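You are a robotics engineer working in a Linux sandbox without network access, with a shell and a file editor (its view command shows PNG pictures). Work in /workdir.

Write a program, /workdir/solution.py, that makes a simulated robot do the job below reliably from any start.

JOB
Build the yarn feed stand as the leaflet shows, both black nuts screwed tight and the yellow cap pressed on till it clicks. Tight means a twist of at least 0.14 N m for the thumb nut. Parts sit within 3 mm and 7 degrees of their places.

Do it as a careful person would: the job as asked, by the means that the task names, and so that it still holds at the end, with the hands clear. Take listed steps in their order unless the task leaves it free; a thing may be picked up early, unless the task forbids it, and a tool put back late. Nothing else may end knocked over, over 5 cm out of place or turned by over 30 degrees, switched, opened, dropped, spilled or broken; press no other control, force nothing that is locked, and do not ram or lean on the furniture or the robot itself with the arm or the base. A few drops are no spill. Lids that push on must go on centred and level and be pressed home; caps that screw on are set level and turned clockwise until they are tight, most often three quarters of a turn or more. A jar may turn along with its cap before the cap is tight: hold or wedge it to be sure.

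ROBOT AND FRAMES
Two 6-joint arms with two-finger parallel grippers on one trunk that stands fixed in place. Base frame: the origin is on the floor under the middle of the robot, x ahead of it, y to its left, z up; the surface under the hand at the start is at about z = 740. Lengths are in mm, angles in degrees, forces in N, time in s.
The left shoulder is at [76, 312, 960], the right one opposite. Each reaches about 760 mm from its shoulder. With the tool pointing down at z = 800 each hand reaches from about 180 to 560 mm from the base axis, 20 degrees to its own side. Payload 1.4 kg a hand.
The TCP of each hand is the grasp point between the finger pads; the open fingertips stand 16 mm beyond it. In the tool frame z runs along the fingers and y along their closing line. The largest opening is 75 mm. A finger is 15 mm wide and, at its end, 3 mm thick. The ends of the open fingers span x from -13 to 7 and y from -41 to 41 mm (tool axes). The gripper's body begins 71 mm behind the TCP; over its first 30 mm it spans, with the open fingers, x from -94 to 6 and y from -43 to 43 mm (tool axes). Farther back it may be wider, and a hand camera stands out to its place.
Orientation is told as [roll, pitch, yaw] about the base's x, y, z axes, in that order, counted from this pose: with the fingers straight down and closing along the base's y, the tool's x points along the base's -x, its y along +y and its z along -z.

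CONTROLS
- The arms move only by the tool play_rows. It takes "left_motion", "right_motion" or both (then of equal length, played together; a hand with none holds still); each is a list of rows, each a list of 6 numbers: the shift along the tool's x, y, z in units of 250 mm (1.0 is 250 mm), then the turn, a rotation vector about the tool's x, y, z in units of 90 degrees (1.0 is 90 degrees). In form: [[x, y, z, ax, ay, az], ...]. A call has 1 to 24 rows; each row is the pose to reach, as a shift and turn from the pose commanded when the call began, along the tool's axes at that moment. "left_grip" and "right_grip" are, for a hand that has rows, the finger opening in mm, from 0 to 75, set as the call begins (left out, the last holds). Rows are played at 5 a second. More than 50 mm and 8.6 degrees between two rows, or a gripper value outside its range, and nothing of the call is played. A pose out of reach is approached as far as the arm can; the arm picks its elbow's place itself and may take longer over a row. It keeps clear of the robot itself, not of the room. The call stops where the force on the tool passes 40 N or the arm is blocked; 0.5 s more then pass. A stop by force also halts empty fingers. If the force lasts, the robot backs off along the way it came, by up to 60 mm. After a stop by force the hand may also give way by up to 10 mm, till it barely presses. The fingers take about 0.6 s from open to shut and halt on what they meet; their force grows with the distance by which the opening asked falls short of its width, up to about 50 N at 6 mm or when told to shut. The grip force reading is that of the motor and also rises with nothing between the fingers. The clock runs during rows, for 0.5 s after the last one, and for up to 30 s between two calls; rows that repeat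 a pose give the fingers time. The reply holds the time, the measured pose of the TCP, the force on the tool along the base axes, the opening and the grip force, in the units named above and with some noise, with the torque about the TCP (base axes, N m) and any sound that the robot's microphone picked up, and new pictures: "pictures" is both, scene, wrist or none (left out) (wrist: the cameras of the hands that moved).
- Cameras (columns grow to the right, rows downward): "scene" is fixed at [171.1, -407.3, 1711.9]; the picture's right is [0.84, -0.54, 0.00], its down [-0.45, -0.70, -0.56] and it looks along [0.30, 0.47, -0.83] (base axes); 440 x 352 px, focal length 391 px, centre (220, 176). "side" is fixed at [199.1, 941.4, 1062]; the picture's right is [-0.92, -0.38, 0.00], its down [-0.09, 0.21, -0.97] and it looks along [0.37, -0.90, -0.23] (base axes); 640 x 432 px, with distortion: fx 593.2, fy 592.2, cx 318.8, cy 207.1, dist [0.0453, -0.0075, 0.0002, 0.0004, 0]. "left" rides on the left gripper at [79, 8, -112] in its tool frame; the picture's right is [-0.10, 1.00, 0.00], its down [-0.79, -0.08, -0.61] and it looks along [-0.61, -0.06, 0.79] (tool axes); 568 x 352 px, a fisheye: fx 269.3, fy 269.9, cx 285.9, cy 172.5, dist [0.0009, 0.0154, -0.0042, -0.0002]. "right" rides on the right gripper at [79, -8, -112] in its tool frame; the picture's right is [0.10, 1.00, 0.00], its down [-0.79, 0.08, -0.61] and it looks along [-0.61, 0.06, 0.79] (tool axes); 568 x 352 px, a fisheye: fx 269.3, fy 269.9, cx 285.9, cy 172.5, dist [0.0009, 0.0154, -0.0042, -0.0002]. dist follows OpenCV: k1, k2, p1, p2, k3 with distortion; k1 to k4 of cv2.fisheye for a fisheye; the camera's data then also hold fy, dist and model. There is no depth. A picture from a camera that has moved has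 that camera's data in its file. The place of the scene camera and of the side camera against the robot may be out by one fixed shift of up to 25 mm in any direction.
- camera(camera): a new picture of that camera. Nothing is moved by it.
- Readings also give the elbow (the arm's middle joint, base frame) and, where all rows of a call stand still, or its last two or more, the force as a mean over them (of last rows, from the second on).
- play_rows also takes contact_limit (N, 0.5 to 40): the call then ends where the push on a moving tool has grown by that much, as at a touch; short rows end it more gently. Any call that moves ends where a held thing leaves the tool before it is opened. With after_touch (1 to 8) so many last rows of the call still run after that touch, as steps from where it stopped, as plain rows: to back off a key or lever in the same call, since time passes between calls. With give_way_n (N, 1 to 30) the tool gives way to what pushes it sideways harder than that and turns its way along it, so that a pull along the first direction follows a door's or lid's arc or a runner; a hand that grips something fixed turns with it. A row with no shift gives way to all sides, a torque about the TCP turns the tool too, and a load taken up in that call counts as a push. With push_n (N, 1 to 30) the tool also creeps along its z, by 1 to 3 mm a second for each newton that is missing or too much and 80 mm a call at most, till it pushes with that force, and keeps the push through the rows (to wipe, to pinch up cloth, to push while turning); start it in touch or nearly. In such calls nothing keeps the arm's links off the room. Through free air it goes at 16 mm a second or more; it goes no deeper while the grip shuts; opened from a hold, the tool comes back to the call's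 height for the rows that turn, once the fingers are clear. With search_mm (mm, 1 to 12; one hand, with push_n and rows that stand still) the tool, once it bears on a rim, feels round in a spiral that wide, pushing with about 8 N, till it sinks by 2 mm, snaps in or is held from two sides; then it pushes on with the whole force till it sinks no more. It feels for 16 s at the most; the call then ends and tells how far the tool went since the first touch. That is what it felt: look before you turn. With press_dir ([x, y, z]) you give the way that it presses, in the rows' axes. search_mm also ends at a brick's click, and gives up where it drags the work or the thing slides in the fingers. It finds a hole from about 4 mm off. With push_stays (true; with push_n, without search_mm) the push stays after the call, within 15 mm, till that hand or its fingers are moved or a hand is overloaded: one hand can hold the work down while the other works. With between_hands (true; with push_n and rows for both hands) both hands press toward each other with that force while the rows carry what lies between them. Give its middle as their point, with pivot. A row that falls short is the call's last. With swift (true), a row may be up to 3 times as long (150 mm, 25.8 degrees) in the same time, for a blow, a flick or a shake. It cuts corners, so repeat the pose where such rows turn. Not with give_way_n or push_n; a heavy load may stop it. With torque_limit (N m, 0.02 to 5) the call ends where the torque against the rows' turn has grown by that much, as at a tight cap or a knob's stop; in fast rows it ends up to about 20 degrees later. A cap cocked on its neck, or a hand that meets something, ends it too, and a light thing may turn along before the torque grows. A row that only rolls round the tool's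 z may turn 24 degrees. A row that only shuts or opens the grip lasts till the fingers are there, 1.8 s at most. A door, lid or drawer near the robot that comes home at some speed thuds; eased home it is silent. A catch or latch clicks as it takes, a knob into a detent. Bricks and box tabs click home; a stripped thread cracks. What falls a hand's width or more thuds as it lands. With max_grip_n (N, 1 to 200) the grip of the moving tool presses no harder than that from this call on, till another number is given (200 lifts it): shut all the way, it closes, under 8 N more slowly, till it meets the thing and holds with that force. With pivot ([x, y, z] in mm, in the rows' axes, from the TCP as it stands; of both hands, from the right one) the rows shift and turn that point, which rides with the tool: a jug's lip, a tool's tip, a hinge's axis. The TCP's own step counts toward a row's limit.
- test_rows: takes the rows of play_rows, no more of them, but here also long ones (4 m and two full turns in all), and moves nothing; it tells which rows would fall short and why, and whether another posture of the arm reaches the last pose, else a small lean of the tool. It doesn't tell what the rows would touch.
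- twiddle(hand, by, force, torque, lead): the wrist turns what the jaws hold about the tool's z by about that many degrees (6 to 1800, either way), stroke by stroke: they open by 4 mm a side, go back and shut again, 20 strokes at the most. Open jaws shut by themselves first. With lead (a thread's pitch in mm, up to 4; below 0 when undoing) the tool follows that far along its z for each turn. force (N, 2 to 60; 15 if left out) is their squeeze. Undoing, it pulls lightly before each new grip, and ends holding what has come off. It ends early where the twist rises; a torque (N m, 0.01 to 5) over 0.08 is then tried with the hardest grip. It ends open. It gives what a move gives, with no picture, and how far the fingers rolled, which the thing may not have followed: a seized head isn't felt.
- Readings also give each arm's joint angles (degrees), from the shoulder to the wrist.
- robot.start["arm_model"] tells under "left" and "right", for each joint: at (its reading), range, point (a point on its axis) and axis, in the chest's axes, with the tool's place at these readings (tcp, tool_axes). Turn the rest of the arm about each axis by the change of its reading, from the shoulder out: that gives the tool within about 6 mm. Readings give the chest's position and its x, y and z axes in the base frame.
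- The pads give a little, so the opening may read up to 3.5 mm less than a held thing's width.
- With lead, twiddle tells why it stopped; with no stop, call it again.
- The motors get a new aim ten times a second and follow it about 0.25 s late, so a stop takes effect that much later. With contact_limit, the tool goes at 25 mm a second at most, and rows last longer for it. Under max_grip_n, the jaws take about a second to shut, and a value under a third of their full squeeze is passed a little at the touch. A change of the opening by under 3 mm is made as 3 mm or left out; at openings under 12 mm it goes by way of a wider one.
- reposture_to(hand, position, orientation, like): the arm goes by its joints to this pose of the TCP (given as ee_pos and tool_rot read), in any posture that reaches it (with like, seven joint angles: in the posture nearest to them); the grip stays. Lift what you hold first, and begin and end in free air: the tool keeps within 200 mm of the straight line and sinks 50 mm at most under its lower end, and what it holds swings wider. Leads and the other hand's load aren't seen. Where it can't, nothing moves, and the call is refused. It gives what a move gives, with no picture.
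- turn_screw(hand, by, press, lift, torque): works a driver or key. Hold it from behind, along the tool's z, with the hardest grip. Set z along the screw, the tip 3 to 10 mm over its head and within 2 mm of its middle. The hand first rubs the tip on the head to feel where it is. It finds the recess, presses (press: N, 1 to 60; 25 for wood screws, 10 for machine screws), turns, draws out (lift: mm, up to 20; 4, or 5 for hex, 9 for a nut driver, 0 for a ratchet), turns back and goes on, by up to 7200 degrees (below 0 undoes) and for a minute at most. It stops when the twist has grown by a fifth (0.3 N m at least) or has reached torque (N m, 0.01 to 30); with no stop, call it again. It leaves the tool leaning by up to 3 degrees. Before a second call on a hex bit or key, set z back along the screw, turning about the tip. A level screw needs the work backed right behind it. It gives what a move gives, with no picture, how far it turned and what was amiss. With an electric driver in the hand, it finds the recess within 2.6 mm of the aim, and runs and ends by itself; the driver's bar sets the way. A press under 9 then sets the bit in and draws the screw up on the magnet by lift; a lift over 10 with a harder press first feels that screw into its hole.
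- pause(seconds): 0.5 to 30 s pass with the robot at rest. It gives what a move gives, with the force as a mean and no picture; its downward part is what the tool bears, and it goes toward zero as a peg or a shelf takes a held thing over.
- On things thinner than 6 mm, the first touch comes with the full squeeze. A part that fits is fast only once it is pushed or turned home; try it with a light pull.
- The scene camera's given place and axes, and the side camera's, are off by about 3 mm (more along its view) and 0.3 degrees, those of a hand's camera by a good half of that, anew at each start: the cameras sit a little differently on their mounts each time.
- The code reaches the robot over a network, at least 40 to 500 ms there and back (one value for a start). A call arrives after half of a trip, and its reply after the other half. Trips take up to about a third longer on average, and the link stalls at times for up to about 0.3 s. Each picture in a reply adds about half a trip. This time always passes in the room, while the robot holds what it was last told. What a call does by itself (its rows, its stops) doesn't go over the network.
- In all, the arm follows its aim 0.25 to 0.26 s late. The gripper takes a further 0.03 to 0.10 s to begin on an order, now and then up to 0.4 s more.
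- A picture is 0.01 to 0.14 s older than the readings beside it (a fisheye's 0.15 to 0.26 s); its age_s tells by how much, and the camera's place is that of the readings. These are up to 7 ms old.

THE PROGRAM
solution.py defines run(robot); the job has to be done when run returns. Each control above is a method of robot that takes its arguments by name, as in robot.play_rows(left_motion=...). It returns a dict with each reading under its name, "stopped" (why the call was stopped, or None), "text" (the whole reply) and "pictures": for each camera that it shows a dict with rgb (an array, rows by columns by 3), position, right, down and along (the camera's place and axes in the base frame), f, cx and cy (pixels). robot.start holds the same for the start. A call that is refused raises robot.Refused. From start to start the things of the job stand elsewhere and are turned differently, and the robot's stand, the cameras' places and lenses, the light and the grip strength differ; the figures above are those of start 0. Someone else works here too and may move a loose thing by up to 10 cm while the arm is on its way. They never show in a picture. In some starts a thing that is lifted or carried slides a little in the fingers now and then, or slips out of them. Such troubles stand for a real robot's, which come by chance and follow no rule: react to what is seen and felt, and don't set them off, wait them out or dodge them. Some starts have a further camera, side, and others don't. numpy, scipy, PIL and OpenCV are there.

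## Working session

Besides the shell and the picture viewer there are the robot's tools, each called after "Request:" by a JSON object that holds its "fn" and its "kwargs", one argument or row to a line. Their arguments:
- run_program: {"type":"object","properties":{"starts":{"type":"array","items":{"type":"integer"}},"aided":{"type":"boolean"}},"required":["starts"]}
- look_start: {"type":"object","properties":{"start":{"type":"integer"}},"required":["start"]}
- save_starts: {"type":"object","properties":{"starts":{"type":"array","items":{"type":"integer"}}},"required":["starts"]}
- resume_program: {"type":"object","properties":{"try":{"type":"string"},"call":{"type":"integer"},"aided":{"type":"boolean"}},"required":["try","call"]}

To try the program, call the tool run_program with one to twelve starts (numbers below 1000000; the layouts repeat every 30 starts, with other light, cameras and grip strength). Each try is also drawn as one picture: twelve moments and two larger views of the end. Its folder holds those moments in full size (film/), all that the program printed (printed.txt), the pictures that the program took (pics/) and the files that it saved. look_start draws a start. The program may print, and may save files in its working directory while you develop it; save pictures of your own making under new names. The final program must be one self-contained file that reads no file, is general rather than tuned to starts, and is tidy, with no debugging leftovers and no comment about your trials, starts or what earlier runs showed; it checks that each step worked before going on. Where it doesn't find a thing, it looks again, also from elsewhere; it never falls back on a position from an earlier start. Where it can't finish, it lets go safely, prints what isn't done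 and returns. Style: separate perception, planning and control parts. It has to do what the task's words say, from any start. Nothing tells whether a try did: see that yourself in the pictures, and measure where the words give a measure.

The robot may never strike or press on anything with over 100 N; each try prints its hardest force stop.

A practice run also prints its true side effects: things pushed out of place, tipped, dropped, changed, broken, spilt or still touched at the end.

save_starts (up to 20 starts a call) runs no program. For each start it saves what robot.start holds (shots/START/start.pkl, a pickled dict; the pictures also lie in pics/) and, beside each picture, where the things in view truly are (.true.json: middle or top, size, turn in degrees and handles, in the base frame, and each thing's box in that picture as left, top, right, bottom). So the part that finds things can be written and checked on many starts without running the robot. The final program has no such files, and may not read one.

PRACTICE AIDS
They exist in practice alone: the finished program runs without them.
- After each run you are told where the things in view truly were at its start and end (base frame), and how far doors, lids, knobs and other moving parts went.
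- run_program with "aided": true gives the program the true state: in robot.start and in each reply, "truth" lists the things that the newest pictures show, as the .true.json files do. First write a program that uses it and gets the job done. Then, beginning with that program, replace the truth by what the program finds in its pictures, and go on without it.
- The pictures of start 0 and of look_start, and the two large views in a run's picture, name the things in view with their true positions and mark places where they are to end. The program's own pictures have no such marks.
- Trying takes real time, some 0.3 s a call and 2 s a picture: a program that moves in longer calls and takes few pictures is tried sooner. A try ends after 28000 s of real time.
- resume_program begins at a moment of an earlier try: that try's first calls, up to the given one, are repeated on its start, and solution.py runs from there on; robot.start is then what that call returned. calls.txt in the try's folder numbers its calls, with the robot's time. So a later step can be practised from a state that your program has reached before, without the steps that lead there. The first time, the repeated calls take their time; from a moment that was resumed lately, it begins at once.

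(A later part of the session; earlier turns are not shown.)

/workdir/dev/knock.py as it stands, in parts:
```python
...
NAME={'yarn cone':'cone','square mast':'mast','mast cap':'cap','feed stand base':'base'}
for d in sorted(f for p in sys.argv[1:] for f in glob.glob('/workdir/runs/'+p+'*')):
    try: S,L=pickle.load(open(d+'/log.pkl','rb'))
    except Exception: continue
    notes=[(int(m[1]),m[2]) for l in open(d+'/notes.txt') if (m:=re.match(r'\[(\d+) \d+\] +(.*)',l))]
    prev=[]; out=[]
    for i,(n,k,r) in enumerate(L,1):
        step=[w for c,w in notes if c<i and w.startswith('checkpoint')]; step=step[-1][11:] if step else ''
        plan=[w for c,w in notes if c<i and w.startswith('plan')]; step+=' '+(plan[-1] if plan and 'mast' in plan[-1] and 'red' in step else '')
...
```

Request:
{"fn": "run_program", "kwargs": {
  "starts": [252,261,264,265,266,267,268,269,273,277,280,279],
  "aided": true
}}

```text
start 252: the program ran to its end; ended at 1623 s after 659 calls; force stops 0; side effects: none; picture: runs/029_start252/film.png
truly, at the start (base frame, mm): feed stand base middle [508.0, 27.0, 779.0], turned -96.0 degrees; tension disc middle [458.0, 348.0, 752.0], turned -107.0 degrees; wax ring middle [425.0, 243.0, 754.0], turned -107.0 degrees; brass weight middle [474.0, 400.0, 753.0], turned -107.0 degrees; cone seat middle [560.0, 215.0, 745.0], turned -90.0 degrees; yarn cone middle [696.0, -218.0, 785.0], turned -113.0 degrees; tension disc middle [443.0, -296.0, 752.0], turned -105.0 degrees; wax ring middle [471.0, -190.0, 754.0], turned -105.0 degrees; brass weight middle [429.0, -349.0, 753.0], turned -105.0 degrees; cone seat middle [568.0, -193.0, 745.0], turned -120.0 degrees; yarn cone middle [637.0, 242.0, 785.0], turned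 -87.0 degrees; square mast middle [719.0, -100.0, 837.0], turned -108.0 degrees; guide bar middle [590.0, 411.0, 747.0], turned -91.0 degrees; thumb nut middle [442.0, 295.0, 754.0], turned -107.0 degrees; thumb nut middle [457.0, -243.0, 754.0], turned -105.0 degrees; mast cap middle [571.0, -277.0, 748.0], turned -67.0 degrees
truly, at the end (base frame, mm): feed stand base middle [508.0, 27.0, 779.0], turned -96.0 degrees; tension disc middle [473.0, 76.0, 770.0], turned -145.0 degrees; wax ring middle [473.0, 77.0, 781.0], turned -124.0 degrees; brass weight middle [473.0, 77.0, 792.0], turned -144.0 degrees; cone seat middle [553.0, 113.0, 759.0], turned -105.0 degrees; yarn cone middle [554.0, 113.0, 810.0], turned -88.0 degrees; tension disc middle [464.0, -13.0, 770.0], turned -81.0 degrees; wax ring middle [464.0, -13.0, 781.0], turned -84.0 degrees; brass weight middle [464.0, -13.0, 792.0], turned -61.0 degrees; cone seat middle [533.0, -67.0, 759.0], turned -105.0 degrees; yarn cone middle [533.0, -67.0, 810.0], turned -114.0 degrees; square mast middle [543.0, 24.0, 845.0], turned -96.0 degrees; guide bar middle [543.0, 23.0, 921.0], turned 84.0 degrees; thumb nut middle [474.0, 76.0, 808.0], turned -102.0 degrees; thumb nut middle [464.0, -13.0, 808.0], turned -65.0 degrees; mast cap middle [543.0, 24.0, 936.0], turned -28.0 degrees

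start 261: the program ran to its end; ended at 1923 s after 672 calls; force stops 0; side effects: none; picture: runs/029_start261/film.png
truly, at the start (base frame, mm): feed stand base middle [494.0, 28.0, 779.0], turned -94.0 degrees; tension disc middle [359.0, 323.0, 752.0], turned -55.0 degrees; wax ring middle [422.0, 233.0, 754.0], turned -55.0 degrees; brass weight middle [328.0, 369.0, 753.0], turned -55.0 degrees; cone seat middle [641.0, 208.0, 745.0], turned -105.0 degrees; yarn cone middle [638.0, -304.0, 785.0], turned -116.0 degrees; tension disc middle [393.0, -258.0, 752.0], turned -121.0 degrees; wax ring middle [450.0, -164.0, 754.0], turned -121.0 degrees; brass weight middle [364.0, -305.0, 753.0], turned -121.0 degrees; cone seat middle [633.0, -54.0, 745.0], turned -121.0 degrees; yarn cone middle [649.0, 114.0, 785.0], turned -104.0 degrees; square mast middle [739.0, -73.0, 837.0], turned -107.0 degrees; guide bar middle [576.0, 406.0, 747.0], turned -85.0 degrees; thumb nut middle [391.0, 278.0, 754.0], turned -55.0 degrees; thumb nut middle [422.0, -211.0, 754.0], turned -121.0 degrees; mast cap middle [527.0, -300.0, 748.0], turned -107.0 degrees
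truly, at the end (base frame, mm): feed stand base middle [494.0, 28.0, 779.0], turned -94.0 degrees; tension disc middle [458.0, 76.0, 770.0], turned -84.0 degrees; wax ring middle [458.0, 76.0, 781.0], turned -84.0 degrees; brass weight middle [457.0, 76.0, 792.0], turned -101.0 degrees; cone seat middle [537.0, 115.0, 759.0], turned -113.0 degrees; yarn cone middle [537.0, 114.0, 810.0], turned -72.0 degrees; tension disc middle [451.0, -14.0, 770.0], turned -102.0 degrees; wax ring middle [451.0, -14.0, 781.0], turned -101.0 degrees; brass weight middle [451.0, -14.0, 792.0], turned -76.0 degrees; cone seat middle [523.0, -64.0, 759.0], turned -108.0 degrees; yarn cone middle [522.0, -65.0, 810.0], turned -121.0 degrees; square mast middle [529.0, 25.0, 845.0], turned -94.0 degrees; guide bar middle [530.0, 25.0, 921.0], turned -94.0 degrees; thumb nut middle [458.0, 76.0, 808.0], turned -50.0 degrees; thumb nut middle [451.0, -14.0, 808.0], turned -74.0 degrees; mast cap middle [529.0, 25.0, 936.0], turned -74.0 degrees

start 264: the program ran to its end; ended at 1719 s after 711 calls; force stops 0; side effects: none; picture: runs/029_start264/film.png
truly, at the start (base frame, mm): feed stand base middle [508.0, 36.0, 779.0], turned -88.0 degrees; tension disc middle [430.0, 332.0, 752.0], turned -114.0 degrees; wax ring middle [386.0, 232.0, 754.0], turned -114.0 degrees; brass weight middle [453.0, 382.0, 753.0], turned -114.0 degrees; cone seat middle [642.0, 179.0, 745.0], turned -93.0 degrees; yarn cone middle [618.0, -233.0, 785.0], turned -89.0 degrees; tension disc middle [412.0, -285.0, 752.0], turned -80.0 degrees; wax ring middle [392.0, -177.0, 754.0], turned -80.0 degrees; brass weight middle [421.0, -339.0, 753.0], turned -80.0 degrees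; cone seat middle [519.0, -192.0, 745.0], turned -80.0 degrees; yarn cone middle [549.0, 304.0, 785.0], turned -110.0 degrees; square mast middle [672.0, -88.0, 837.0], turned -90.0 degrees; guide bar middle [628.0, 389.0, 747.0], turned -84.0 degrees; thumb nut middle [408.0, 282.0, 754.0], turned -114.0 degrees; thumb nut middle [402.0, -231.0, 754.0], turned -80.0 degrees; mast cap middle [523.0, -289.0, 748.0], turned -79.0 degrees
truly, at the end (base frame, mm): feed stand base middle [508.0, 36.0, 779.0], turned -88.0 degrees; tension disc middle [466.0, 79.0, 770.0], turned -144.0 degrees; wax ring middle [466.0, 80.0, 781.0], turned -128.0 degrees; brass weight middle [465.0, 79.0, 792.0], turned -150.0 degrees; cone seat middle [539.0, 127.0, 759.0], turned -87.0 degrees; yarn cone middle [539.0, 127.0, 810.0], turned -56.0 degrees; tension disc middle [469.0, -11.0, 770.0], turned -63.0 degrees; wax ring middle [470.0, -10.0, 781.0], turned -76.0 degrees; brass weight middle [469.0, -11.0, 792.0], turned -31.0 degrees; cone seat middle [546.0, -53.0, 759.0], turned -76.0 degrees; yarn cone middle [547.0, -53.0, 810.0], turned -146.0 degrees; square mast middle [542.0, 37.0, 845.0], turned -88.0 degrees; guide bar middle [542.0, 37.0, 921.0], turned 92.0 degrees; thumb nut middle [466.0, 79.0, 808.0], turned -111.0 degrees; thumb nut middle [469.0, -11.0, 808.0], turned -35.0 degrees; mast cap middle [542.0, 37.0, 936.0], turned -53.0 degrees
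red cone: the right arm did not finish a move: stopped in row 6 (right hand): the held thing left the tool; the commanded pose is now the measured one
mast: the right arm did not finish a move: stopped in row 8 (right hand): the arm was blocked; the commanded pose is now the measured one

start 265: the program ran to its end; ended at 2066 s after 758 calls; force stops 0; side effects: none; picture: runs/029_start265/film.png
truly, at the start (base frame, mm): feed stand base middle [498.0, 36.0, 779.0], turned -89.0 degrees; tension disc middle [427.0, 361.0, 752.0], turned -73.0 degrees; wax ring middle [458.0, 255.0, 754.0], turned -73.0 degrees; brass weight middle [411.0, 414.0, 753.0], turned -73.0 degrees; cone seat middle [567.0, 246.0, 745.0], turned -84.0 degrees; yarn cone middle [621.0, -240.0, 785.0], turned -101.0 degrees; tension disc middle [435.0, -270.0, 752.0], turned -74.0 degrees; wax ring middle [404.0, -164.0, 754.0], turned -74.0 degrees; brass weight middle [450.0, -323.0, 753.0], turned -74.0 degrees; cone seat middle [554.0, -154.0, 745.0], turned -103.0 degrees; yarn cone middle [637.0, 150.0, 785.0], turned -71.0 degrees; square mast middle [711.0, -98.0, 837.0], turned -86.0 degrees; guide bar middle [614.0, 413.0, 747.0], turned -98.0 degrees; thumb nut middle [442.0, 308.0, 754.0], turned -73.0 degrees; thumb nut middle [420.0, -217.0, 754.0], turned -74.0 degrees; mast cap middle [663.0, -167.0, 748.0], turned -81.0 degrees
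truly, at the end (base frame, mm): feed stand base middle [498.0, 36.0, 779.0], turned -89.0 degrees; tension disc middle [458.0, 80.0, 770.0], turned -108.0 degrees; wax ring middle [457.0, 80.0, 781.0], turned -93.0 degrees; brass weight middle [458.0, 81.0, 792.0], turned -109.0 degrees; cone seat middle [533.0, 126.0, 759.0], turned -101.0 degrees; yarn cone middle [534.0, 125.0, 810.0], turned -68.0 degrees; tension disc middle [459.0, -10.0, 770.0], turned -50.0 degrees; wax ring middle [459.0, -10.0, 781.0], turned -50.0 degrees; brass weight middle [459.0, -10.0, 792.0], turned -30.0 degrees; cone seat middle [534.0, -55.0, 759.0], turned -109.0 degrees; yarn cone middle [534.0, -55.0, 810.0], turned -88.0 degrees; square mast middle [533.0, 36.0, 845.0], turned -89.0 degrees; guide bar middle [533.0, 36.0, 921.0], turned 90.0 degrees; thumb nut middle [458.0, 80.0, 808.0], turned -82.0 degrees; thumb nut middle [459.0, -10.0, 808.0], turned -25.0 degrees; mast cap middle [533.0, 36.0, 936.0], turned -56.0 degrees

start 266: the program ran to its end; ended at 1403 s after 607 calls; force stops 0; side effects: none; picture: runs/029_start266/film.png
truly, at the start (base frame, mm): feed stand base middle [538.0, 28.0, 779.0], turned -94.0 degrees; tension disc middle [407.0, 286.0, 752.0], turned -90.0 degrees; wax ring middle [407.0, 176.0, 754.0], turned -90.0 degrees; brass weight middle [407.0, 341.0, 753.0], turned -90.0 degrees; cone seat middle [541.0, 222.0, 745.0], turned -113.0 degrees; yarn cone middle [618.0, -285.0, 785.0], turned -76.0 degrees; tension disc middle [359.0, -142.0, 752.0], turned -108.0 degrees; wax ring middle [394.0, -38.0, 754.0], turned -108.0 degrees; brass weight middle [342.0, -194.0, 753.0], turned -108.0 degrees;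 cone seat middle [494.0, -198.0, 745.0], turned -78.0 degrees; yarn cone middle [648.0, 221.0, 785.0], turned -92.0 degrees; square mast middle [690.0, -152.0, 837.0], turned -90.0 degrees; guide bar middle [552.0, 423.0, 747.0], turned -107.0 degrees; thumb nut middle [407.0, 231.0, 754.0], turned -90.0 degrees; thumb nut middle [377.0, -90.0, 754.0], turned -108.0 degrees; mast cap middle [552.0, -310.0, 748.0], turned -110.0 degrees
truly, at the end (base frame, mm): feed stand base middle [538.0, 28.0, 779.0], turned -94.0 degrees; tension disc middle [501.0, 76.0, 770.0], turned -104.0 degrees; wax ring middle [501.0, 76.0, 781.0], turned -104.0 degrees; brass weight middle [501.0, 76.0, 792.0], turned -127.0 degrees; cone seat middle [578.0, 116.0, 759.0], turned -126.0 degrees; yarn cone middle [579.0, 114.0, 810.0], turned -40.0 degrees; tension disc middle [495.0, -14.0, 770.0], turned -104.0 degrees; wax ring middle [496.0, -14.0, 781.0], turned -113.0 degrees; brass weight middle [496.0, -14.0, 792.0], turned -103.0 degrees; cone seat middle [568.0, -64.0, 759.0], turned -62.0 degrees; yarn cone middle [567.0, -64.0, 810.0], turned -126.0 degrees; square mast middle [573.0, 26.0, 845.0], turned -94.0 degrees; guide bar middle [573.0, 26.0, 921.0], turned 87.0 degrees; thumb nut middle [501.0, 76.0, 808.0], turned -81.0 degrees; thumb nut middle [496.0, -14.0, 808.0], turned -94.0 degrees; mast cap middle [573.0, 26.0, 936.0], turned -73.0 degrees
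blue cone: the blue cone is not where it was

start 267: the program ran to its end; ended at 1457 s after 612 calls; force stops 0; side effects: none; picture: runs/029_start267/film.png
truly, at the start (base frame, mm): feed stand base middle [504.0, 36.0, 779.0], turned -88.0 degrees; tension disc middle [367.0, 271.0, 752.0], turned -91.0 degrees; wax ring middle [365.0, 161.0, 754.0], turned -91.0 degrees; brass weight middle [368.0, 326.0, 753.0], turned -91.0 degrees; cone seat middle [500.0, 231.0, 745.0], turned -77.0 degrees; yarn cone middle [683.0, -293.0, 785.0], turned -129.0 degrees; tension disc middle [441.0, -292.0, 752.0], turned -91.0 degrees; wax ring middle [443.0, -182.0, 754.0], turned -91.0 degrees; brass weight middle [440.0, -347.0, 753.0], turned -91.0 degrees; cone seat middle [582.0, -192.0, 745.0], turned -90.0 degrees; yarn cone middle [631.0, 208.0, 785.0], turned -91.0 degrees; square mast middle [676.0, -137.0, 837.0], turned -111.0 degrees; guide bar middle [579.0, 378.0, 747.0], turned -80.0 degrees; thumb nut middle [366.0, 216.0, 754.0], turned -91.0 degrees; thumb nut middle [442.0, -237.0, 754.0], turned -91.0 degrees; mast cap middle [516.0, -289.0, 748.0], turned -92.0 degrees
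truly, at the end (base frame, mm): feed stand base middle [504.0, 36.0, 779.0], turned -88.0 degrees; tension disc middle [463.0, 79.0, 770.0], turned -94.0 degrees; wax ring middle [462.0, 79.0, 781.0], turned -89.0 degrees; brass weight middle [462.0, 80.0, 792.0], turned -128.0 degrees; cone seat middle [536.0, 127.0, 759.0], turned -86.0 degrees; yarn cone middle [537.0, 126.0, 810.0], turned -88.0 degrees; tension disc middle [465.0, -10.0, 770.0], turned -79.0 degrees; wax ring middle [465.0, -11.0, 781.0], turned -70.0 degrees; brass weight middle [465.0, -11.0, 792.0], turned -49.0 degrees; cone seat middle [542.0, -54.0, 759.0], turned -79.0 degrees; yarn cone middle [542.0, -55.0, 810.0], turned -120.0 degrees; square mast middle [539.0, 37.0, 845.0], turned -88.0 degrees; guide bar middle [539.0, 37.0, 921.0], turned -87.0 degrees; thumb nut middle [463.0, 80.0, 808.0], turned -82.0 degrees; thumb nut middle [465.0, -10.0, 808.0], turned -44.0 degrees; mast cap middle [539.0, 37.0, 936.0], turned -61.0 degrees

start 268: the program ran to its end; ended at 1525 s after 627 calls; force stops 0; side effects: none; picture: runs/029_start268/film.png
truly, at the start (base frame, mm): feed stand base middle [515.0, 30.0, 779.0], turned -86.0 degrees; tension disc middle [427.0, 319.0, 752.0], turned -98.0 degrees; wax ring middle [411.0, 211.0, 754.0], turned -98.0 degrees; brass weight middle [435.0, 374.0, 753.0], turned -98.0 degrees; cone seat middle [552.0, 221.0, 745.0], turned -93.0 degrees; yarn cone middle [636.0, -228.0, 785.0], turned -81.0 degrees; tension disc middle [372.0, -251.0, 752.0], turned -53.0 degrees; wax ring middle [306.0, -163.0, 754.0], turned -53.0 degrees; brass weight middle [405.0, -295.0, 753.0], turned -53.0 degrees; cone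 seat middle [530.0, -200.0, 745.0], turned -96.0 degrees; yarn cone middle [631.0, 215.0, 785.0], turned -86.0 degrees; square mast middle [727.0, -170.0, 837.0], turned -92.0 degrees; guide bar middle [524.0, 396.0, 747.0], turned -83.0 degrees; thumb nut middle [419.0, 265.0, 754.0], turned -98.0 degrees; thumb nut middle [339.0, -207.0, 754.0], turned -53.0 degrees; mast cap middle [611.0, -153.0, 748.0], turned -65.0 degrees
truly, at the end (base frame, mm): feed stand base middle [515.0, 30.0, 779.0], turned -86.0 degrees; tension disc middle [473.0, 72.0, 770.0], turned -140.0 degrees; wax ring middle [472.0, 72.0, 781.0], turned -115.0 degrees; brass weight middle [473.0, 72.0, 792.0], turned -133.0 degrees; cone seat middle [544.0, 122.0, 759.0], turned -100.0 degrees; yarn cone middle [544.0, 120.0, 810.0], turned -52.0 degrees; tension disc middle [479.0, -18.0, 770.0], turned -21.0 degrees; wax ring middle [478.0, -18.0, 781.0], turned -53.0 degrees; brass weight middle [478.0, -18.0, 792.0], turned -19.0 degrees; cone seat middle [556.0, -58.0, 759.0], turned -83.0 degrees; yarn cone middle [556.0, -59.0, 810.0], turned -113.0 degrees; square mast middle [550.0, 32.0, 845.0], turned -86.0 degrees; guide bar middle [550.0, 32.0, 921.0], turned -86.0 degrees; thumb nut middle [473.0, 72.0, 808.0], turned -97.0 degrees; thumb nut middle [478.0, -18.0, 808.0], turned -28.0 degrees; mast cap middle [550.0, 32.0, 936.0], turned -52.0 degrees
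blue cone: the blue cone is not where it was
blue cone: the left arm did not finish a move: stopped in row 6 (left hand): the held thing left the tool; the commanded pose is now the measured one

start 269: the program ran to its end; ended at 1601 s after 632 calls; force stops 0; side effects: none; picture: runs/029_start269/film.png
truly, at the start (base frame, mm): feed stand base middle [511.0, 26.0, 779.0], turned -89.0 degrees; tension disc middle [444.0, 313.0, 752.0], turned -98.0 degrees; wax ring middle [428.0, 204.0, 754.0], turned -98.0 degrees; brass weight middle [452.0, 367.0, 753.0], turned -98.0 degrees; cone seat middle [538.0, 227.0, 745.0], turned -88.0 degrees; yarn cone middle [571.0, -339.0, 785.0], turned -91.0 degrees; tension disc middle [451.0, -300.0, 752.0], turned -84.0 degrees; wax ring middle [439.0, -191.0, 754.0], turned -84.0 degrees; brass weight middle [457.0, -355.0, 753.0], turned -84.0 degrees; cone seat middle [551.0, -164.0, 745.0], turned -73.0 degrees; yarn cone middle [678.0, 130.0, 785.0], turned -110.0 degrees; square mast middle [691.0, -90.0, 837.0], turned -59.0 degrees; guide bar middle [623.0, 390.0, 747.0], turned -112.0 degrees; thumb nut middle [436.0, 258.0, 754.0], turned -98.0 degrees; thumb nut middle [445.0, -245.0, 754.0], turned -84.0 degrees; mast cap middle [517.0, -244.0, 748.0], turned -123.0 degrees
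truly, at the end (base frame, mm): feed stand base middle [511.0, 26.0, 779.0], turned -89.0 degrees; tension disc middle [470.0, 71.0, 770.0], turned -127.0 degrees; wax ring middle [470.0, 71.0, 781.0], turned -121.0 degrees; brass weight middle [470.0, 71.0, 792.0], turned -139.0 degrees; cone seat middle [545.0, 117.0, 759.0], turned -98.0 degrees; yarn cone middle [545.0, 117.0, 810.0], turned -42.0 degrees; tension disc middle [472.0, -19.0, 770.0], turned -42.0 degrees; wax ring middle [472.0, -20.0, 781.0], turned -68.0 degrees; brass weight middle [472.0, -20.0, 792.0], turned -47.0 degrees; cone seat middle [548.0, -63.0, 759.0], turned -62.0 degrees; yarn cone middle [548.0, -64.0, 810.0], turned -134.0 degrees; square mast middle [546.0, 27.0, 845.0], turned -89.0 degrees; guide bar middle [546.0, 27.0, 921.0], turned 91.0 degrees; thumb nut middle [470.0, 71.0, 808.0], turned -97.0 degrees; thumb nut middle [472.0, -19.0, 808.0], turned -41.0 degrees; mast cap middle [546.0, 27.0, 936.0], turned -93.0 degrees

start 273: the program ran to its end; ended at 1681 s after 602 calls; force stops 0; side effects: none; picture: runs/029_start273/film.png
truly, at the start (base frame, mm): feed stand base middle [515.0, 32.0, 779.0], turned -93.0 degrees; tension disc middle [352.0, 301.0, 752.0], turned -114.0 degrees; wax ring middle [308.0, 200.0, 754.0], turned -114.0 degrees; brass weight middle [374.0, 352.0, 753.0], turned -114.0 degrees; cone seat middle [488.0, 266.0, 745.0], turned -65.0 degrees; yarn cone middle [556.0, -343.0, 785.0], turned -125.0 degrees; tension disc middle [371.0, -209.0, 752.0], turned -90.0 degrees; wax ring middle [372.0, -99.0, 754.0], turned -90.0 degrees; brass weight middle [371.0, -264.0, 753.0], turned -90.0 degrees;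 cone seat middle [512.0, -198.0, 745.0], turned -74.0 degrees; yarn cone middle [645.0, 280.0, 785.0], turned -72.0 degrees; square mast middle [694.0, -180.0, 837.0], turned -104.0 degrees; guide bar middle [513.0, 423.0, 747.0], turned -101.0 degrees; thumb nut middle [330.0, 251.0, 754.0], turned -114.0 degrees; thumb nut middle [372.0, -154.0, 754.0], turned -90.0 degrees; mast cap middle [573.0, -274.0, 748.0], turned -76.0 degrees
truly, at the end (base frame, mm): feed stand base middle [515.0, 32.0, 779.0], turned -92.0 degrees; tension disc middle [477.0, 78.0, 770.0], turned -125.0 degrees; wax ring middle [477.0, 78.0, 781.0], turned -114.0 degrees; brass weight middle [477.0, 78.0, 792.0], turned -155.0 degrees; cone seat middle [554.0, 120.0, 759.0], turned -78.0 degrees; yarn cone middle [553.0, 119.0, 810.0], turned -78.0 degrees; tension disc middle [473.0, -12.0, 770.0], turned -63.0 degrees; wax ring middle [474.0, -12.0, 781.0], turned -83.0 degrees; brass weight middle [473.0, -12.0, 792.0], turned -63.0 degrees; cone seat middle [546.0, -60.0, 759.0], turned -57.0 degrees; yarn cone middle [547.0, -60.0, 810.0], turned -105.0 degrees; square mast middle [550.0, 30.0, 845.0], turned -92.0 degrees; guide bar middle [550.0, 30.0, 921.0], turned 88.0 degrees; thumb nut middle [477.0, 78.0, 808.0], turned -111.0 degrees; thumb nut middle [473.0, -12.0, 808.0], turned -58.0 degrees; mast cap middle [550.0, 30.0, 936.0], turned -39.0 degrees

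start 277: the program ran to its end; ended at 1619 s after 606 calls; force stops 0; side effects: none; picture: runs/029_start277/film.png
truly, at the start (base frame, mm): feed stand base middle [492.0, 30.0, 779.0], turned -92.0 degrees; tension disc middle [427.0, 343.0, 752.0], turned -63.0 degrees; wax ring middle [478.0, 245.0, 754.0], turned -63.0 degrees; brass weight middle [402.0, 392.0, 753.0], turned -63.0 degrees; cone seat middle [560.0, 215.0, 745.0], turned -90.0 degrees; yarn cone middle [638.0, -323.0, 785.0], turned -89.0 degrees; tension disc middle [442.0, -305.0, 752.0], turned -79.0 degrees; wax ring middle [420.0, -197.0, 754.0], turned -79.0 degrees; brass weight middle [453.0, -359.0, 753.0], turned -79.0 degrees; cone seat middle [540.0, -200.0, 745.0], turned -97.0 degrees; yarn cone middle [636.0, 170.0, 785.0], turned -92.0 degrees; square mast middle [675.0, -147.0, 837.0], turned -69.0 degrees; guide bar middle [604.0, 401.0, 747.0], turned -102.0 degrees; thumb nut middle [453.0, 294.0, 754.0], turned -63.0 degrees; thumb nut middle [431.0, -251.0, 754.0], turned -79.0 degrees; mast cap middle [532.0, -261.0, 748.0], turned -109.0 degrees
truly, at the end (base frame, mm): feed stand base middle [492.0, 30.0, 779.0], turned -92.0 degrees; tension disc middle [454.0, 77.0, 770.0], turned -100.0 degrees; wax ring middle [453.0, 77.0, 781.0], turned -90.0 degrees; brass weight middle [453.0, 77.0, 792.0], turned -104.0 degrees; cone seat middle [530.0, 119.0, 759.0], turned -101.0 degrees; yarn cone middle [530.0, 119.0, 810.0], turned -37.0 degrees; tension disc middle [450.0, -13.0, 770.0], turned -53.0 degrees; wax ring middle [451.0, -14.0, 781.0], turned -50.0 degrees; brass weight middle [451.0, -13.0, 792.0], turned -31.0 degrees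; cone seat middle [524.0, -61.0, 759.0], turned -89.0 degrees; yarn cone middle [523.0, -60.0, 810.0], turned -122.0 degrees; square mast middle [527.0, 29.0, 845.0], turned -92.0 degrees; guide bar middle [527.0, 29.0, 921.0], turned 88.0 degrees; thumb nut middle [454.0, 77.0, 808.0], turned -84.0 degrees; thumb nut middle [451.0, -13.0, 808.0], turned -33.0 degrees; mast cap middle [527.0, 29.0, 936.0], turned -81.0 degrees

start 280: the program ran to its end; ended at 1680 s after 712 calls; force stops 0; side effects: none; picture: runs/029_start280/film.png
truly, at the start (base frame, mm): feed stand base middle [517.0, 32.0, 779.0], turned -94.0 degrees; tension disc middle [409.0, 342.0, 752.0], turned -56.0 degrees; wax ring middle [470.0, 251.0, 754.0], turned -56.0 degrees; brass weight middle [379.0, 388.0, 753.0], turned -56.0 degrees; cone seat middle [584.0, 211.0, 745.0], turned -96.0 degrees; yarn cone middle [627.0, -288.0, 785.0], turned -84.0 degrees; tension disc middle [448.0, -265.0, 752.0], turned -85.0 degrees; wax ring middle [438.0, -155.0, 754.0], turned -85.0 degrees; brass weight middle [453.0, -319.0, 753.0], turned -85.0 degrees; cone seat middle [650.0, -132.0, 745.0], turned -75.0 degrees; yarn cone middle [670.0, 259.0, 785.0], turned -88.0 degrees; square mast middle [751.0, -63.0, 837.0], turned -71.0 degrees; guide bar middle [603.0, 406.0, 747.0], turned -71.0 degrees; thumb nut middle [439.0, 296.0, 754.0], turned -56.0 degrees; thumb nut middle [443.0, -210.0, 754.0], turned -85.0 degrees; mast cap middle [546.0, -235.0, 748.0], turned -119.0 degrees
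truly, at the end (base frame, mm): feed stand base middle [517.0, 32.0, 779.0], turned -94.0 degrees; tension disc middle [479.0, 79.0, 770.0], turned -89.0 degrees; wax ring middle [479.0, 79.0, 781.0], turned -69.0 degrees; brass weight middle [480.0, 79.0, 792.0], turned -108.0 degrees; cone seat middle [558.0, 119.0, 759.0], turned -98.0 degrees; yarn cone middle [559.0, 119.0, 810.0], turned -46.0 degrees; tension disc middle [473.0, -10.0, 770.0], turned -57.0 degrees; wax ring middle [473.0, -11.0, 781.0], turned -58.0 degrees; brass weight middle [473.0, -11.0, 792.0], turned -38.0 degrees; cone seat middle [545.0, -60.0, 759.0], turned -59.0 degrees; yarn cone middle [546.0, -60.0, 810.0], turned -122.0 degrees; square mast middle [552.0, 29.0, 845.0], turned -94.0 degrees; guide bar middle [552.0, 29.0, 921.0], turned -99.0 degrees; thumb nut middle [480.0, 79.0, 808.0], turned -71.0 degrees; thumb nut middle [473.0, -11.0, 808.0], turned -37.0 degrees; mast cap middle [552.0, 29.0, 936.0], turned -108.0 degrees
cap: the right arm did not finish a move: stopped in row 8 (right hand): the held thing left the tool; the commanded pose is now the measured one
cap: the fingers did not get the cap

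start 279: the program ran to its end; ended at 1542 s after 658 calls; force stops 0; side effects: none; picture: runs/029_start279/film.png
truly, at the start (base frame, mm): feed stand base middle [491.0, 85.0, 779.0], turned -87.0 degrees; tension disc middle [352.0, 370.0, 752.0], turned -89.0 degrees; wax ring middle [353.0, 260.0, 754.0], turned -89.0 degrees; brass weight middle [351.0, 425.0, 753.0], turned -89.0 degrees; cone seat middle [635.0, 188.0, 745.0], turned -79.0 degrees; yarn cone middle [700.0, -220.0, 785.0], turned -61.0 degrees; tension disc middle [395.0, -228.0, 752.0], turned -90.0 degrees; wax ring middle [395.0, -118.0, 754.0], turned -90.0 degrees; brass weight middle [395.0, -283.0, 753.0], turned -90.0 degrees; cone seat middle [613.0, -118.0, 745.0], turned -65.0 degrees; yarn cone middle [611.0, 350.0, 785.0], turned -114.0 degrees; square mast middle [713.0, -51.0, 837.0], turned -59.0 degrees; guide bar middle [471.0, 426.0, 747.0], turned -110.0 degrees; thumb nut middle [352.0, 315.0, 754.0], turned -89.0 degrees; thumb nut middle [395.0, -173.0, 754.0], turned -90.0 degrees; mast cap middle [546.0, -261.0, 748.0], turned -103.0 degrees
truly, at the end (base frame, mm): feed stand base middle [491.0, 85.0, 779.0], turned -87.0 degrees; tension disc middle [449.0, 128.0, 770.0], turned -126.0 degrees; wax ring middle [449.0, 127.0, 781.0], turned -99.0 degrees; brass weight middle [449.0, 128.0, 792.0], turned -130.0 degrees; cone seat middle [521.0, 177.0, 759.0], turned -69.0 degrees; yarn cone middle [522.0, 177.0, 810.0], turned -21.0 degrees; tension disc middle [453.0, 37.0, 770.0], turned -60.0 degrees; wax ring middle [454.0, 37.0, 781.0], turned -77.0 degrees; brass weight middle [453.0, 37.0, 792.0], turned -39.0 degrees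; cone seat middle [531.0, -4.0, 759.0], turned -55.0 degrees; yarn cone middle [530.0, -4.0, 810.0], turned -155.0 degrees; square mast middle [526.0, 86.0, 845.0], turned -87.0 degrees; guide bar middle [526.0, 86.0, 921.0], turned 93.0 degrees; thumb nut middle [449.0, 128.0, 808.0], turned -101.0 degrees; thumb nut middle [453.0, 38.0, 808.0], turned -126.0 degrees; mast cap middle [526.0, 86.0, 936.0], turned -63.0 degrees
cone seat: the cone seat is not where it was
```

```bash
cd /workdir; cat > dev/st.py <<'EOF'
"""st.py RUNPREFIX : per-step effort (landings), tighten readings, press force, odd events"""
import sys,glob,re
for d in sorted(glob.glob('/workdir/runs/'+sys.argv[1]+'*')):
    steps=[]; odd={}
    for l in open(d+'/notes.txt'):
        w=l.split('] ',1)[-1].strip()
        if w.startswith('checkpoint') and w.split()[-1] in('left','right'): steps.append(dict(k=w.split()[1][:2],land=0,ten=0,tight=[],press=0))
        if not steps: continue
        s=steps[-1]
        if w.startswith('entered'): s['land']+=1
        if w.startswith('tenon'): s['ten']+=1
        if w.startswith('press'): s['press']=w.split()[1]
        if w.startswith('tighten'): s['tight'].append(max(map(float,re.findall(r'-?\d\.\d*',w))))
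        for k in('STOPPED','SHORT','LOST','TROUBLE','CRASH','DONE','search'):
            if w.startswith(k): odd[k]=odd.get(k,0)+1
        if w.startswith('HEARD'): odd[w[6:]]=odd.get(w[6:],0)+1
    print(d.split('start')[-1],' '.join('%s%d'%(s['k'],s['land'])+('t%d'%s['ten'] if s['ten'] else '')+(str(s['tight']).replace(' ','').replace('0.','.') if s['tight'] else '')+('p%s'%s['press'] if s['press'] else '') for s in steps),' '.join('%s:%d'%(k[:5],v) for k,v in odd.items()))
EOF
python3 dev/st.py 029; python3 dev/knock.py 029 | sed -E 's/[0-9]+\[(cap h|guide)\/[a-z]+\] (guide|mast|cap) [0-9]+ t[0-9](; )?//g' | cut -c1-300
```

```text
252 te1 te1 wa1 wa1 br1 br1 th4[.28] th4[.09,.32] co1 co1 re1 bl1 ma1 gu10t4 ca9p12 snap:1 DONE:1
261 te1 te1 wa1 wa1 br1 br1 th2[.33] th1[.1,.35] co1 co1 re1 bl1 ma2 gu28t1 ca1p12 LOST:1 snap:1 DONE:1
264 te1 te1 wa1 wa1 br1 br1 th2[.27,.42] th2[.27,.33] co1 co1 re1 bl1 ma1 gu1t1 ca3p16 STOPP:2 thud:1 TROUB:2 LOST:1 searc:1 snap:1 DONE:1
265 te1 te2 wa1 wa1 br1 br2 th4[.31] th5[.07,.08,.07,.09,.41] co2 co1 re1 bl1 ma2 gu1t2 ca6p32 STOPP:6 snap:1 DONE:1
266 te1 te1 wa1 wa1 br1 br1 th1[.3] th1[.31] co1 co1 re1 bl1 ma1 gu1t1 ca2p12 LOST:1 TROUB:1 searc:1 snap:1 DONE:1
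267 te1 te1 wa1 wa2 br1 br1 th1[.29] th1[.35] co1 co1 re1 bl1 ma2 gu4t1 ca3p16 LOST:1 snap:1 DONE:1
268 te1 te1 wa1 wa1 br1 br1 th1[.33] th7[.39] co1 co1 re1 bl1 ma2 gu1t1 ca2p12 LOST:2 TROUB:2 searc:2 STOPP:1 snap:1 DONE:1
269 te1 te1 wa1 wa1 br1 br1 th1[.31] th4[.29,.41] co1 co4 re1 bl1 ma1 gu1t1 ca8p14 snap:1 DONE:1
273 te1 te1 wa1 wa1 br1 br1 th1[.36] th2[.31] co1 co1 re1 bl1 ma1 gu1t1 ca6p12 snap:1 DONE:1
277 te1 te1 wa1 wa1 br1 br1 th4[.3] th3[.07,.31] co1 co1 re1 bl1 ma1 gu1t1 ca3p4 snap:1 DONE:1
279 te1 te1 wa4 wa1 br1 br1 th4[.33] th7[.37] co1 co4 re1 bl1 ma1 gu1t1 ca3p14 LOST:1 TROUB:1 STOPP:7 snap:1 DONE:1
280 te1 te1 wa1 wa1 br1 br1 th4[.31] th3[.31] co1 co1 re1 bl1 ma1 gu1t1 ca20p14 STOPP:1 thud:1 TROUB:2 LOST:1 searc:3 snap:1 DONE:1
029 252 
029 261 
029 264 
029 265 750[cap h/HEAR] guide 4 t1; 
029 266 
029 267 
029 268 
029 269 
029 273 21[tensi/shut] brass 3 t0; 
029 277 67[wax r/take] thumb 3 t0; 
029 279 
029 280 
```

```bash
cd /workdir; sed -n '/checkpoint mast/,/checkpoint guide/p' runs/029_start264/notes.txt | cut -c1-130; sed -n '/checkpoint guide bar left/,$p' runs/029_start280/notes.txt | grep -v "press\|take\|held" | cut -c1-120
```

```text
[586 1422] checkpoint mast right
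[586 1422] taker [np.float64(22.8), np.float64(inf)]
[586 1422] plan right mast 50
[593 1442] take mast [-10.4   -0.72  -4.59]
[595 1447] take mast [-5.29 -0.64 -2.38]
[597 1452] take mast [-2.33 -1.81 -2.15]
[599 1456] take mast [-8.35  0.44  3.22]
[601 1459]   shut True 17.1 [91.29  0.2  68.58]
[604 1465]   lifted [ 4.14  2.39 29.52] [-0.41 -1.78  0.69]
[607 1469]   lifted [-3.74 -0.38 22.54] [ 0.14  0.81 -0.31]
[610 1474]   lifted [ 2.75  0.75 67.58] [-0.8  -2.92  0.96]
[611 1477] STOPPED stopped in row 8 (right hand): the arm was blocked; the commanded pose
[613 1479] TROUBLE the right arm did not finish a move: stopped in row 8 (right hand): the arm was blocked; the commanded pose is 
[619 1492] shifted left block [-6.9 19.3 -0.   0.   0.   0.1] 0.16 19
[619 1492] held mast True True [89.88  0.03 69.66] 17.1 0.78
[621 1498] held mast True True [90.27  0.21 69.72] 17.1 0.58
[622 1502]    entered? [ 0.3  -0.52] 5.1 5.1 [-1.9 -0.9 -1.8]
[623 1504]    lower [ 0.71 -0.54 12.02] [0.11 0.62 0.15]
[624 1506]    lower [0.64 0.23 1.14] [-1.42  0.61  3.43]
[626 1508] held mast True True [90.36  0.16 69.57] 17.1 1.37
[628 1513] held mast True True [90.98  0.1  69.46] 17.1 1.25
[630 1516] held mast True True [93.61 -0.28 67.58] 17.1 0.55
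[630 1516] check on [ 0.37 -3.23 -0.31]
[634 1523] confirm True [-0.04 -0.05  0.65] 0.4
[634 1523] checkpoint guide bar left
[546 1251] checkpoint guide bar left
[546 1251] plan left guide bar 12
[559 1283]   shut True 23.8 [18.41 -0.6  21.99]
[560 1285]   lifted [ 1.07  1.08 21.57] [ 0.36  0.11 -0.04]
[560 1285] meeting [420. 180. 950.] 100 [-37.81   3.71   6.45   1.5    0.55   0.55]
[566 1304]   reach [ -0.1   -1.83 -24.63] [ 0.45 -0.07  0.38]
[568 1308]   reach [-0.66 -2.07  0.61] [0.12 0.09 0.25]
[569 1310]   shut 12.9
[580 1338]    entered? [0.63 1.  ] 9.4 9.4 [ 0.5 -0.2 -0.7]
[581 1340]    tenon [1.52 0.51] 12.0 [-1.14 -0.86  0.9 ]
[582 1341]    lower [0.58 0.33 0.11] [-2.2  -1.52  2.06]
[584 1343] check on [0.74 0.57 0.31]
[588 1349] confirm True [0.12 0.3  0.34] 0.8
[588 1349] checkpoint cap right
[588 1349] plan right cap 45
[602 1383] shifted right block [-4.6 10.2 -0.3  0.   0.  -5.5] 0.71 11
[602 1383]   shut True 21.1 [11.33 -0.2  15.28]
[604 1386]   lifted [-2.28 -0.33 18.1 ] [0.22 0.28 0.13]
[605 1389] HEARD thud
[610 1394] LOST cap [ 600. -106.  962.]
[612 1397] search ['cap'] [ 597.73 -107.    740.  ]
[615 1404] search ['cap'] [670. -80. 740.]
[617 1407] search ['cap'] [500. -80. 740.]
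[619 1410] FOUND cap [ 449. -102.  751.]
[619 1410] verify cap [ 448.88 -102.07  751.23]
[621 1415] verify cap [ 448.97 -101.81  750.96]
[623 1420] plan right cap 100
[637 1458]   shut True 0.0 [14.03  2.6  23.71]
[637 1458] TROUBLE the fingers did not get the cap
[641 1464] plan right cap 100
[644 1477] shifted right cap [-0.6  6.6  0.   1.9  0.4  0.1] 0.19 1
[648 1486] shifted right strip [-0.1  0.7  0.1  0.   0.  -0. ] 0.72 13
[655 1501]   shut True 20.7 [12.76  0.57 16.26]
[657 1505]   lifted [ 0.69  0.15 20.95] [-0.12  0.06  0.07]
[664 1528]    entered? [2.55 3.32] -0.7 -0.7 [-1.1 -0.3  0.6]
[665 1533]    entered? [-1.67  0.22] -0.4 -0.4 [-0.5 -0.5  2.4]
[666 1538]    entered? [0.26 1.46] -0.3 -0.3 [-0.2 -0.7  2.4]
[669 1546]    entered? [-0.56  1.62] -1.1 -1.1 [-0.5  0.3  1.3]
[670 1552]    entered? [0.53 1.43] -0.5 -0.5 [-1.2 -0.9  2.9]
[671 1557]    entered? [0.93 0.72] -0.4 -0.4 [-0.7 -0.3  2.4]
[675 1567]    entered? [-0.45  0.1 ] -0.7 -0.7 [-0.5  0.4  0.8]
[676 1572]    entered? [1.   1.11] -0.1 -0.1 [-0.8 -1.   2.5]
[677 1578]    entered? [-0.05 -0.07] -0.3 -0.3 [-1.8 -1.   2. ]
[680 1586]    entered? [-1.29  0.12] -0.7 -0.7 [-0.7 -0.3  0.1]
[681 1591]    entered? [-1.63 -0.52] -0.2 -0.2 [-1.8 -0.4  2.7]
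[682 1597]    entered? [-4.15 -1.31] -0.2 -0.2 [ 0.2 -0.2  2.5]
[686 1608]    entered? [-1.8  -1.66] -0.4 -0.4 [-1.5 -1.2  0.4]
[687 1613]    entered? [-1.25  0.1 ] 0.1 0.1 [-0.8 -0.1  2.8]
[688 1619]    entered? [2.96 3.04] -0.1 -0.1 [-1.4  0.3  1.7]
[691 1627]    entered? [ 0.21 -2.11] -0.4 -0.4 [-0.7  0.1 -0.1]
[692 1632]    entered? [-0.45 -2.49] 0.0 0.0 [-0.5  0.1  3.7]
[693 1638]    entered? [ 1.68 -0.9 ] 0.0 0.0 [-0.9  0.   2.4]
[697 1648]    entered? [-0.01  0.71] -0.5 -0.5 [-1.   0.7  1.4]
[698 1653]    entered? [2.57 2.47] 7.6 7.6 [-1.5 -1.1  2.6]
[705 1662] HEARD snap
[709 1670] confirm True [0.18 0.17 1.31] 0.7
[709 1670] DONE
```

```bash
cd /workdir; grep -B1 -A1 STOPPED runs/029_start279/notes.txt | cut -c1-120 | head -40; echo; sed -n '/checkpoint cap held/,$p' runs/029_start265/notes.txt | grep -v "held" | cut -c1-110; echo; sed -n '/checkpoint guide bar left/,/checkpoint cap right/p' runs/029_start261/notes.txt | cut -c1-100
```

```text
[538 1286]   shut True 17.5 [105.66   0.56  57.74]
[539 1289] STOPPED stopped in row 5 (right hand): the arm was blocked; the commanded pose
[542 1292] STOPPED stopped in row 5 (right hand): the arm was blocked; the commanded pose
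[545 1295]   lifted [-0.16  0.75  5.43] [-0.2   0.34 -0.06]
[546 1298] STOPPED stopped in row 6 (right hand): the arm was blocked; the commanded pose
[549 1301] STOPPED stopped in row 5 (right hand): the arm was blocked; the commanded pose
[552 1304]   lifted [-0.51  0.06 18.5 ] [ 0.14  0.46 -0.07]
[553 1307] STOPPED stopped in row 7 (right hand): the arm was blocked; the commanded pose
[556 1311] STOPPED stopped in row 6 (right hand): the arm was blocked; the commanded pose
[559 1314] STOPPED stopped in row 6 (right hand): the arm was blocked; the commanded pose
[561 1316]   lifted [-1.59 -1.03 30.48] [0.01 1.06 0.2 ]

[715 1954]    entered? [-0.53  2.04] -0.4 -0.4 [-0.3  0.3  1.2]
[716 1960]    entered? [-0.87  5.03] -0.5 -0.5 [ 0.  -0.6  2. ]
[717 1966]    entered? [-4.6   5.56] -0.4 -0.4 [1.5 1.4 4.2]
[720 1976]    entered? [0.65 1.32] 0.1 0.1 [ 0.4 -0.2  0.8]
[721 1981]    entered? [-2.04  1.81] 0.1 0.1 [-1.7 -1.2  2.4]
[722 1987]    entered? [-1.24  1.3 ] 7.4 7.4 [-2.3 -2.   0.7]
[724 1990]   press 4 [-1.5 -0.2  5.2] [-0.01  0.01  0.  ]
[725 1992]   press 6 [-2.2 -2.3  8.7] [ 0.02 -0.02 -0.01]
[726 1993]   press 8 [-1.4 -0.5  9.8] [ 0.03 -0.05  0.01]
[727 1995]   press 10 [-1.2 -1.7 12.5] [ 0.02 -0.08  0.01]
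[728 1996]   press 12 [-2.6 -2.2 13.8] [ 0.04 -0.07  0.03]
[729 1998]   press 14 [-4.  -2.1 16.3] [ 0.   -0.12  0.03]
[730 1999]   press 16 [-4.  -3.3 18.3] [-0.02 -0.09  0.05]
[731 2000]   press 18 [-4.9 -3.4 21.1] [ 0.03 -0.08  0.03]
[732 2002]   press 20 [-3.3 -1.7 22.3] [ 0.07 -0.16  0.01]
[733 2004]   press 22 [-4.8 -3.7 25.4] [ 0.1 -0.2  0. ]
[734 2005] STOPPED stopped in row 2 (right hand): the arm was blocked; the commanded pose
[736 2008]   press 24 [-1.9 -0.7  1.9] [-0.01  0.01  0.01]
[738 2016] STOPPED stopped in row 5 (right hand): the arm was blocked; the commanded pose
[740 2018]   press 26 [-1.2 -0.9  2.7] [-0.06  0.07  0.03]
[742 2027] STOPPED stopped in row 7 (right hand): the arm was blocked; the commanded pose
[744 2029]   press 28 [-2.1 -1.3  2.4] [-0.04  0.    0.03]
[746 2038] STOPPED stopped in row 9 (right hand): the arm was blocked; the commanded pose
[748 2040]   press 30 [-0.6 -0.6  1.5] [-0.07  0.03 -0.02]
[749 2046] HEARD snap
[750 2049] STOPPED stopped in row 11 (right hand): the arm was blocked; the commanded pos
[752 2052]   press 32 [-0.4 -0.5  0.8] [0.02 0.09 0.  ]
[756 2058] confirm True [0.04 0.01 1.51] 0.9
[756 2058] DONE

[527 1451] checkpoint guide bar left
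[527 1451] taker [np.float64(2.0)]
[527 1451] plan left guide bar 12
[534 1476] take guide bar [-2.79  0.62 -0.29]
[537 1483]   shut True 23.6 [18.05  0.54 24.08]
[540 1489]   lifted [ 1.09  0.68 20.2 ] [-0.21 -0.1   0.03]
[540 1489] meeting [360. 180. 900.] -160 [59.    4.    6.45  1.57  0.    0.  ]
[544 1506] held guide bar True True [19.25  0.77 21.17] 23.6 0.48
[546 1510]   reach [  0.77  -1.98 -23.31] [ 0.39 -0.06  0.04]
[548 1514]   reach [ 0.72 -1.54  0.99] [ 0.15 -0.04  0.03]
[549 1517]   shut 12.8
[552 1522] LOST cap [ 509. -317.  740.]
[552 1522] held guide bar True True [-59.44  -6.28   2.82] 12.8 0.66
[558 1541] held guide bar True True [-59.69  -6.15   3.85] 12.8 0.54
[560 1547] held guide bar True True [-59.62  -6.3    4.7 ] 12.8 1.02
[560 1547] checkpoint guide bar held
[561 1553]    entered? [0.02 1.28] -0.4 -0.4 [-1.7 -1.   1.7]
[562 1559]    entered? [-0.25  0.69] 0.3 0.3 [0.  0.  1.9]
[563 1565]    entered? [-1.98 -0.53] 0.2 0.2 [-0.6  0.1  2. ]
[565 1570] held guide bar True True [-59.74  -6.31   5.76] 12.8 1.07
[566 1576]    entered? [1.26 1.89] -0.8 -0.8 [-1.  -1.4  1. ]
[567 1581]    entered? [2.35 0.43] -0.1 -0.1 [-0.3 -0.2  1.4]
[568 1587]    entered? [ 0.21 -0.03] 0.3 0.3 [-1.9 -2.5  2.4]
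[571 1598] FOUND cap [ 509. -317.  740.]
[571 1598] held guide bar True True [-59.71  -6.24   3.49] 12.8 0.62
[572 1603]    entered? [-0.94 -0.8 ] -0.5 -0.5 [-1.6 -0.3  0.8]
[573 1608]    entered? [-2.92 -2.57] 0.5 0.5 [-1.  -0.9  1.7]
[574 1614]    entered? [-0.6  -2.54] 0.3 0.3 [ 0.6 -0.2  1.5]
[576 1620] held guide bar True True [-59.7   -6.08   3.33] 12.8 1.42
[578 1624] held guide bar True True [-59.93  -6.02   3.61] 12.8 0.9
[579 1629]    entered? [-1.73  0.23] -0.7 -0.7 [-0.9 -2.3  1.2]
[580 1635]    entered? [-1.94  0.38] -0.2 -0.2 [-1.7 -1.   2.2]
[581 1641]    entered? [-0.01 -0.04] -0.3 -0.3 [-2.5 -0.4  1.4]
[584 1649] held guide bar True True [-59.9   -6.1    4.06] 12.8 1.5
[586 1654] held guide bar True True [-59.63  -6.33   4.22] 12.8 1.21
[588 1658] held guide bar True True [-59.72  -6.45   3.95] 12.8 1.05
[589 1663]    entered? [1.06 0.48] 0.1 0.1 [-1.6 -0.1 -0.5]
[590 1669]    entered? [-0.5  -0.04] 0.6 0.6 [-2.3 -1.2  2.3]
[591 1674]    entered? [0.84 1.52] 0.4 0.4 [-0.8 -1.2  1.6]
[593 1680] held guide bar True True [-59.71  -6.47   3.9 ] 12.8 1.45
[595 1684] held guide bar True True [-59.75  -6.5    4.14] 12.8 1.21
[597 1690] held guide bar True True [-59.73  -6.49   3.89] 12.8 1.08
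[598 1695]    entered? [ 0.16 -2.77] -0.2 -0.2 [-1.3 -1.4  1. ]
[599 1701]    entered? [ 1.53 -2.87] 0.0 0.0 [-1.3 -1.1  1.5]
[600 1706]    entered? [-0.11 -4.21] 0.4 0.4 [-1.3 -1.   1. ]
[603 1717] held guide bar True True [-59.85  -6.4    4.36] 12.8 1.46
[605 1722] held guide bar True True [-59.81  -6.44   4.31] 12.8 1.21
[607 1726] held guide bar True True [-59.75  -6.11   4.2 ] 12.8 1.05
[608 1731]    entered? [0.36 0.06] -1.1 -1.1 [-1.1 -0.2  0.3]
[609 1736]    entered? [-0.13  0.26] -0.4 -0.4 [ 0.  -0.9  1.7]
[610 1742]    entered? [-1.35 -1.28] -0.1 -0.1 [-0.3 -0.7  1.7]
[612 1748] held guide bar True True [-59.7   -5.78   3.85] 12.8 1.47
[614 1752] held guide bar True True [-59.87  -5.74   3.62] 12.8 1.09
[615 1757]    entered? [1.25 0.48] -1.0 -1.0 [-0.7 -0.5  0.6]
[616 1763]    entered? [3.31 0.02] -0.5 -0.5 [-0.9 -1.5  1.5]
[617 1768]    entered? [ 1.35 -0.26] -0.2 -0.2 [-1.  -2.3  2.2]
[620 1777] held guide bar True True [-59.81  -6.06   4.53] 12.8 1.47
[622 1782] held guide bar True True [-59.91  -6.04   4.35] 12.8 1.22
[624 1787] held guide bar True True [-59.73  -6.27   3.83] 12.8 0.67
[625 1791]    entered? [-0.34 -0.24] -0.5 -0.5 [-0.9 -0.8  1.5]
[626 1797]    entered? [-0.57  0.22] 0.3 0.3 [-1.1 -1.   1.4]
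[627 1803]    entered? [-1.51  0.94] 0.1 0.1 [-0.2 -0.8  1.5]
[629 1808] held guide bar True True [-59.71  -6.36   3.6 ] 12.8 0.87
[630 1813]    entered? [0.88 1.09] 6.0 6.0 [-1.9 -0.4 -0.8]
[631 1815]    tenon [-0.07 -0.19] 7.4 [-0.85 -0.91  0.7 ]
[632 1817]    lower [ 0.74 -0.03  0.54] [-2.01 -2.2   2.13]
[634 1820] held guide bar True True [-59.7  -6.    3.4] 12.8 0.62
[634 1820] check on [0.6  0.41 1.64]
[638 1828] confirm True [0.01 0.24 0.62] 1.4
[638 1828] checkpoint cap right
```

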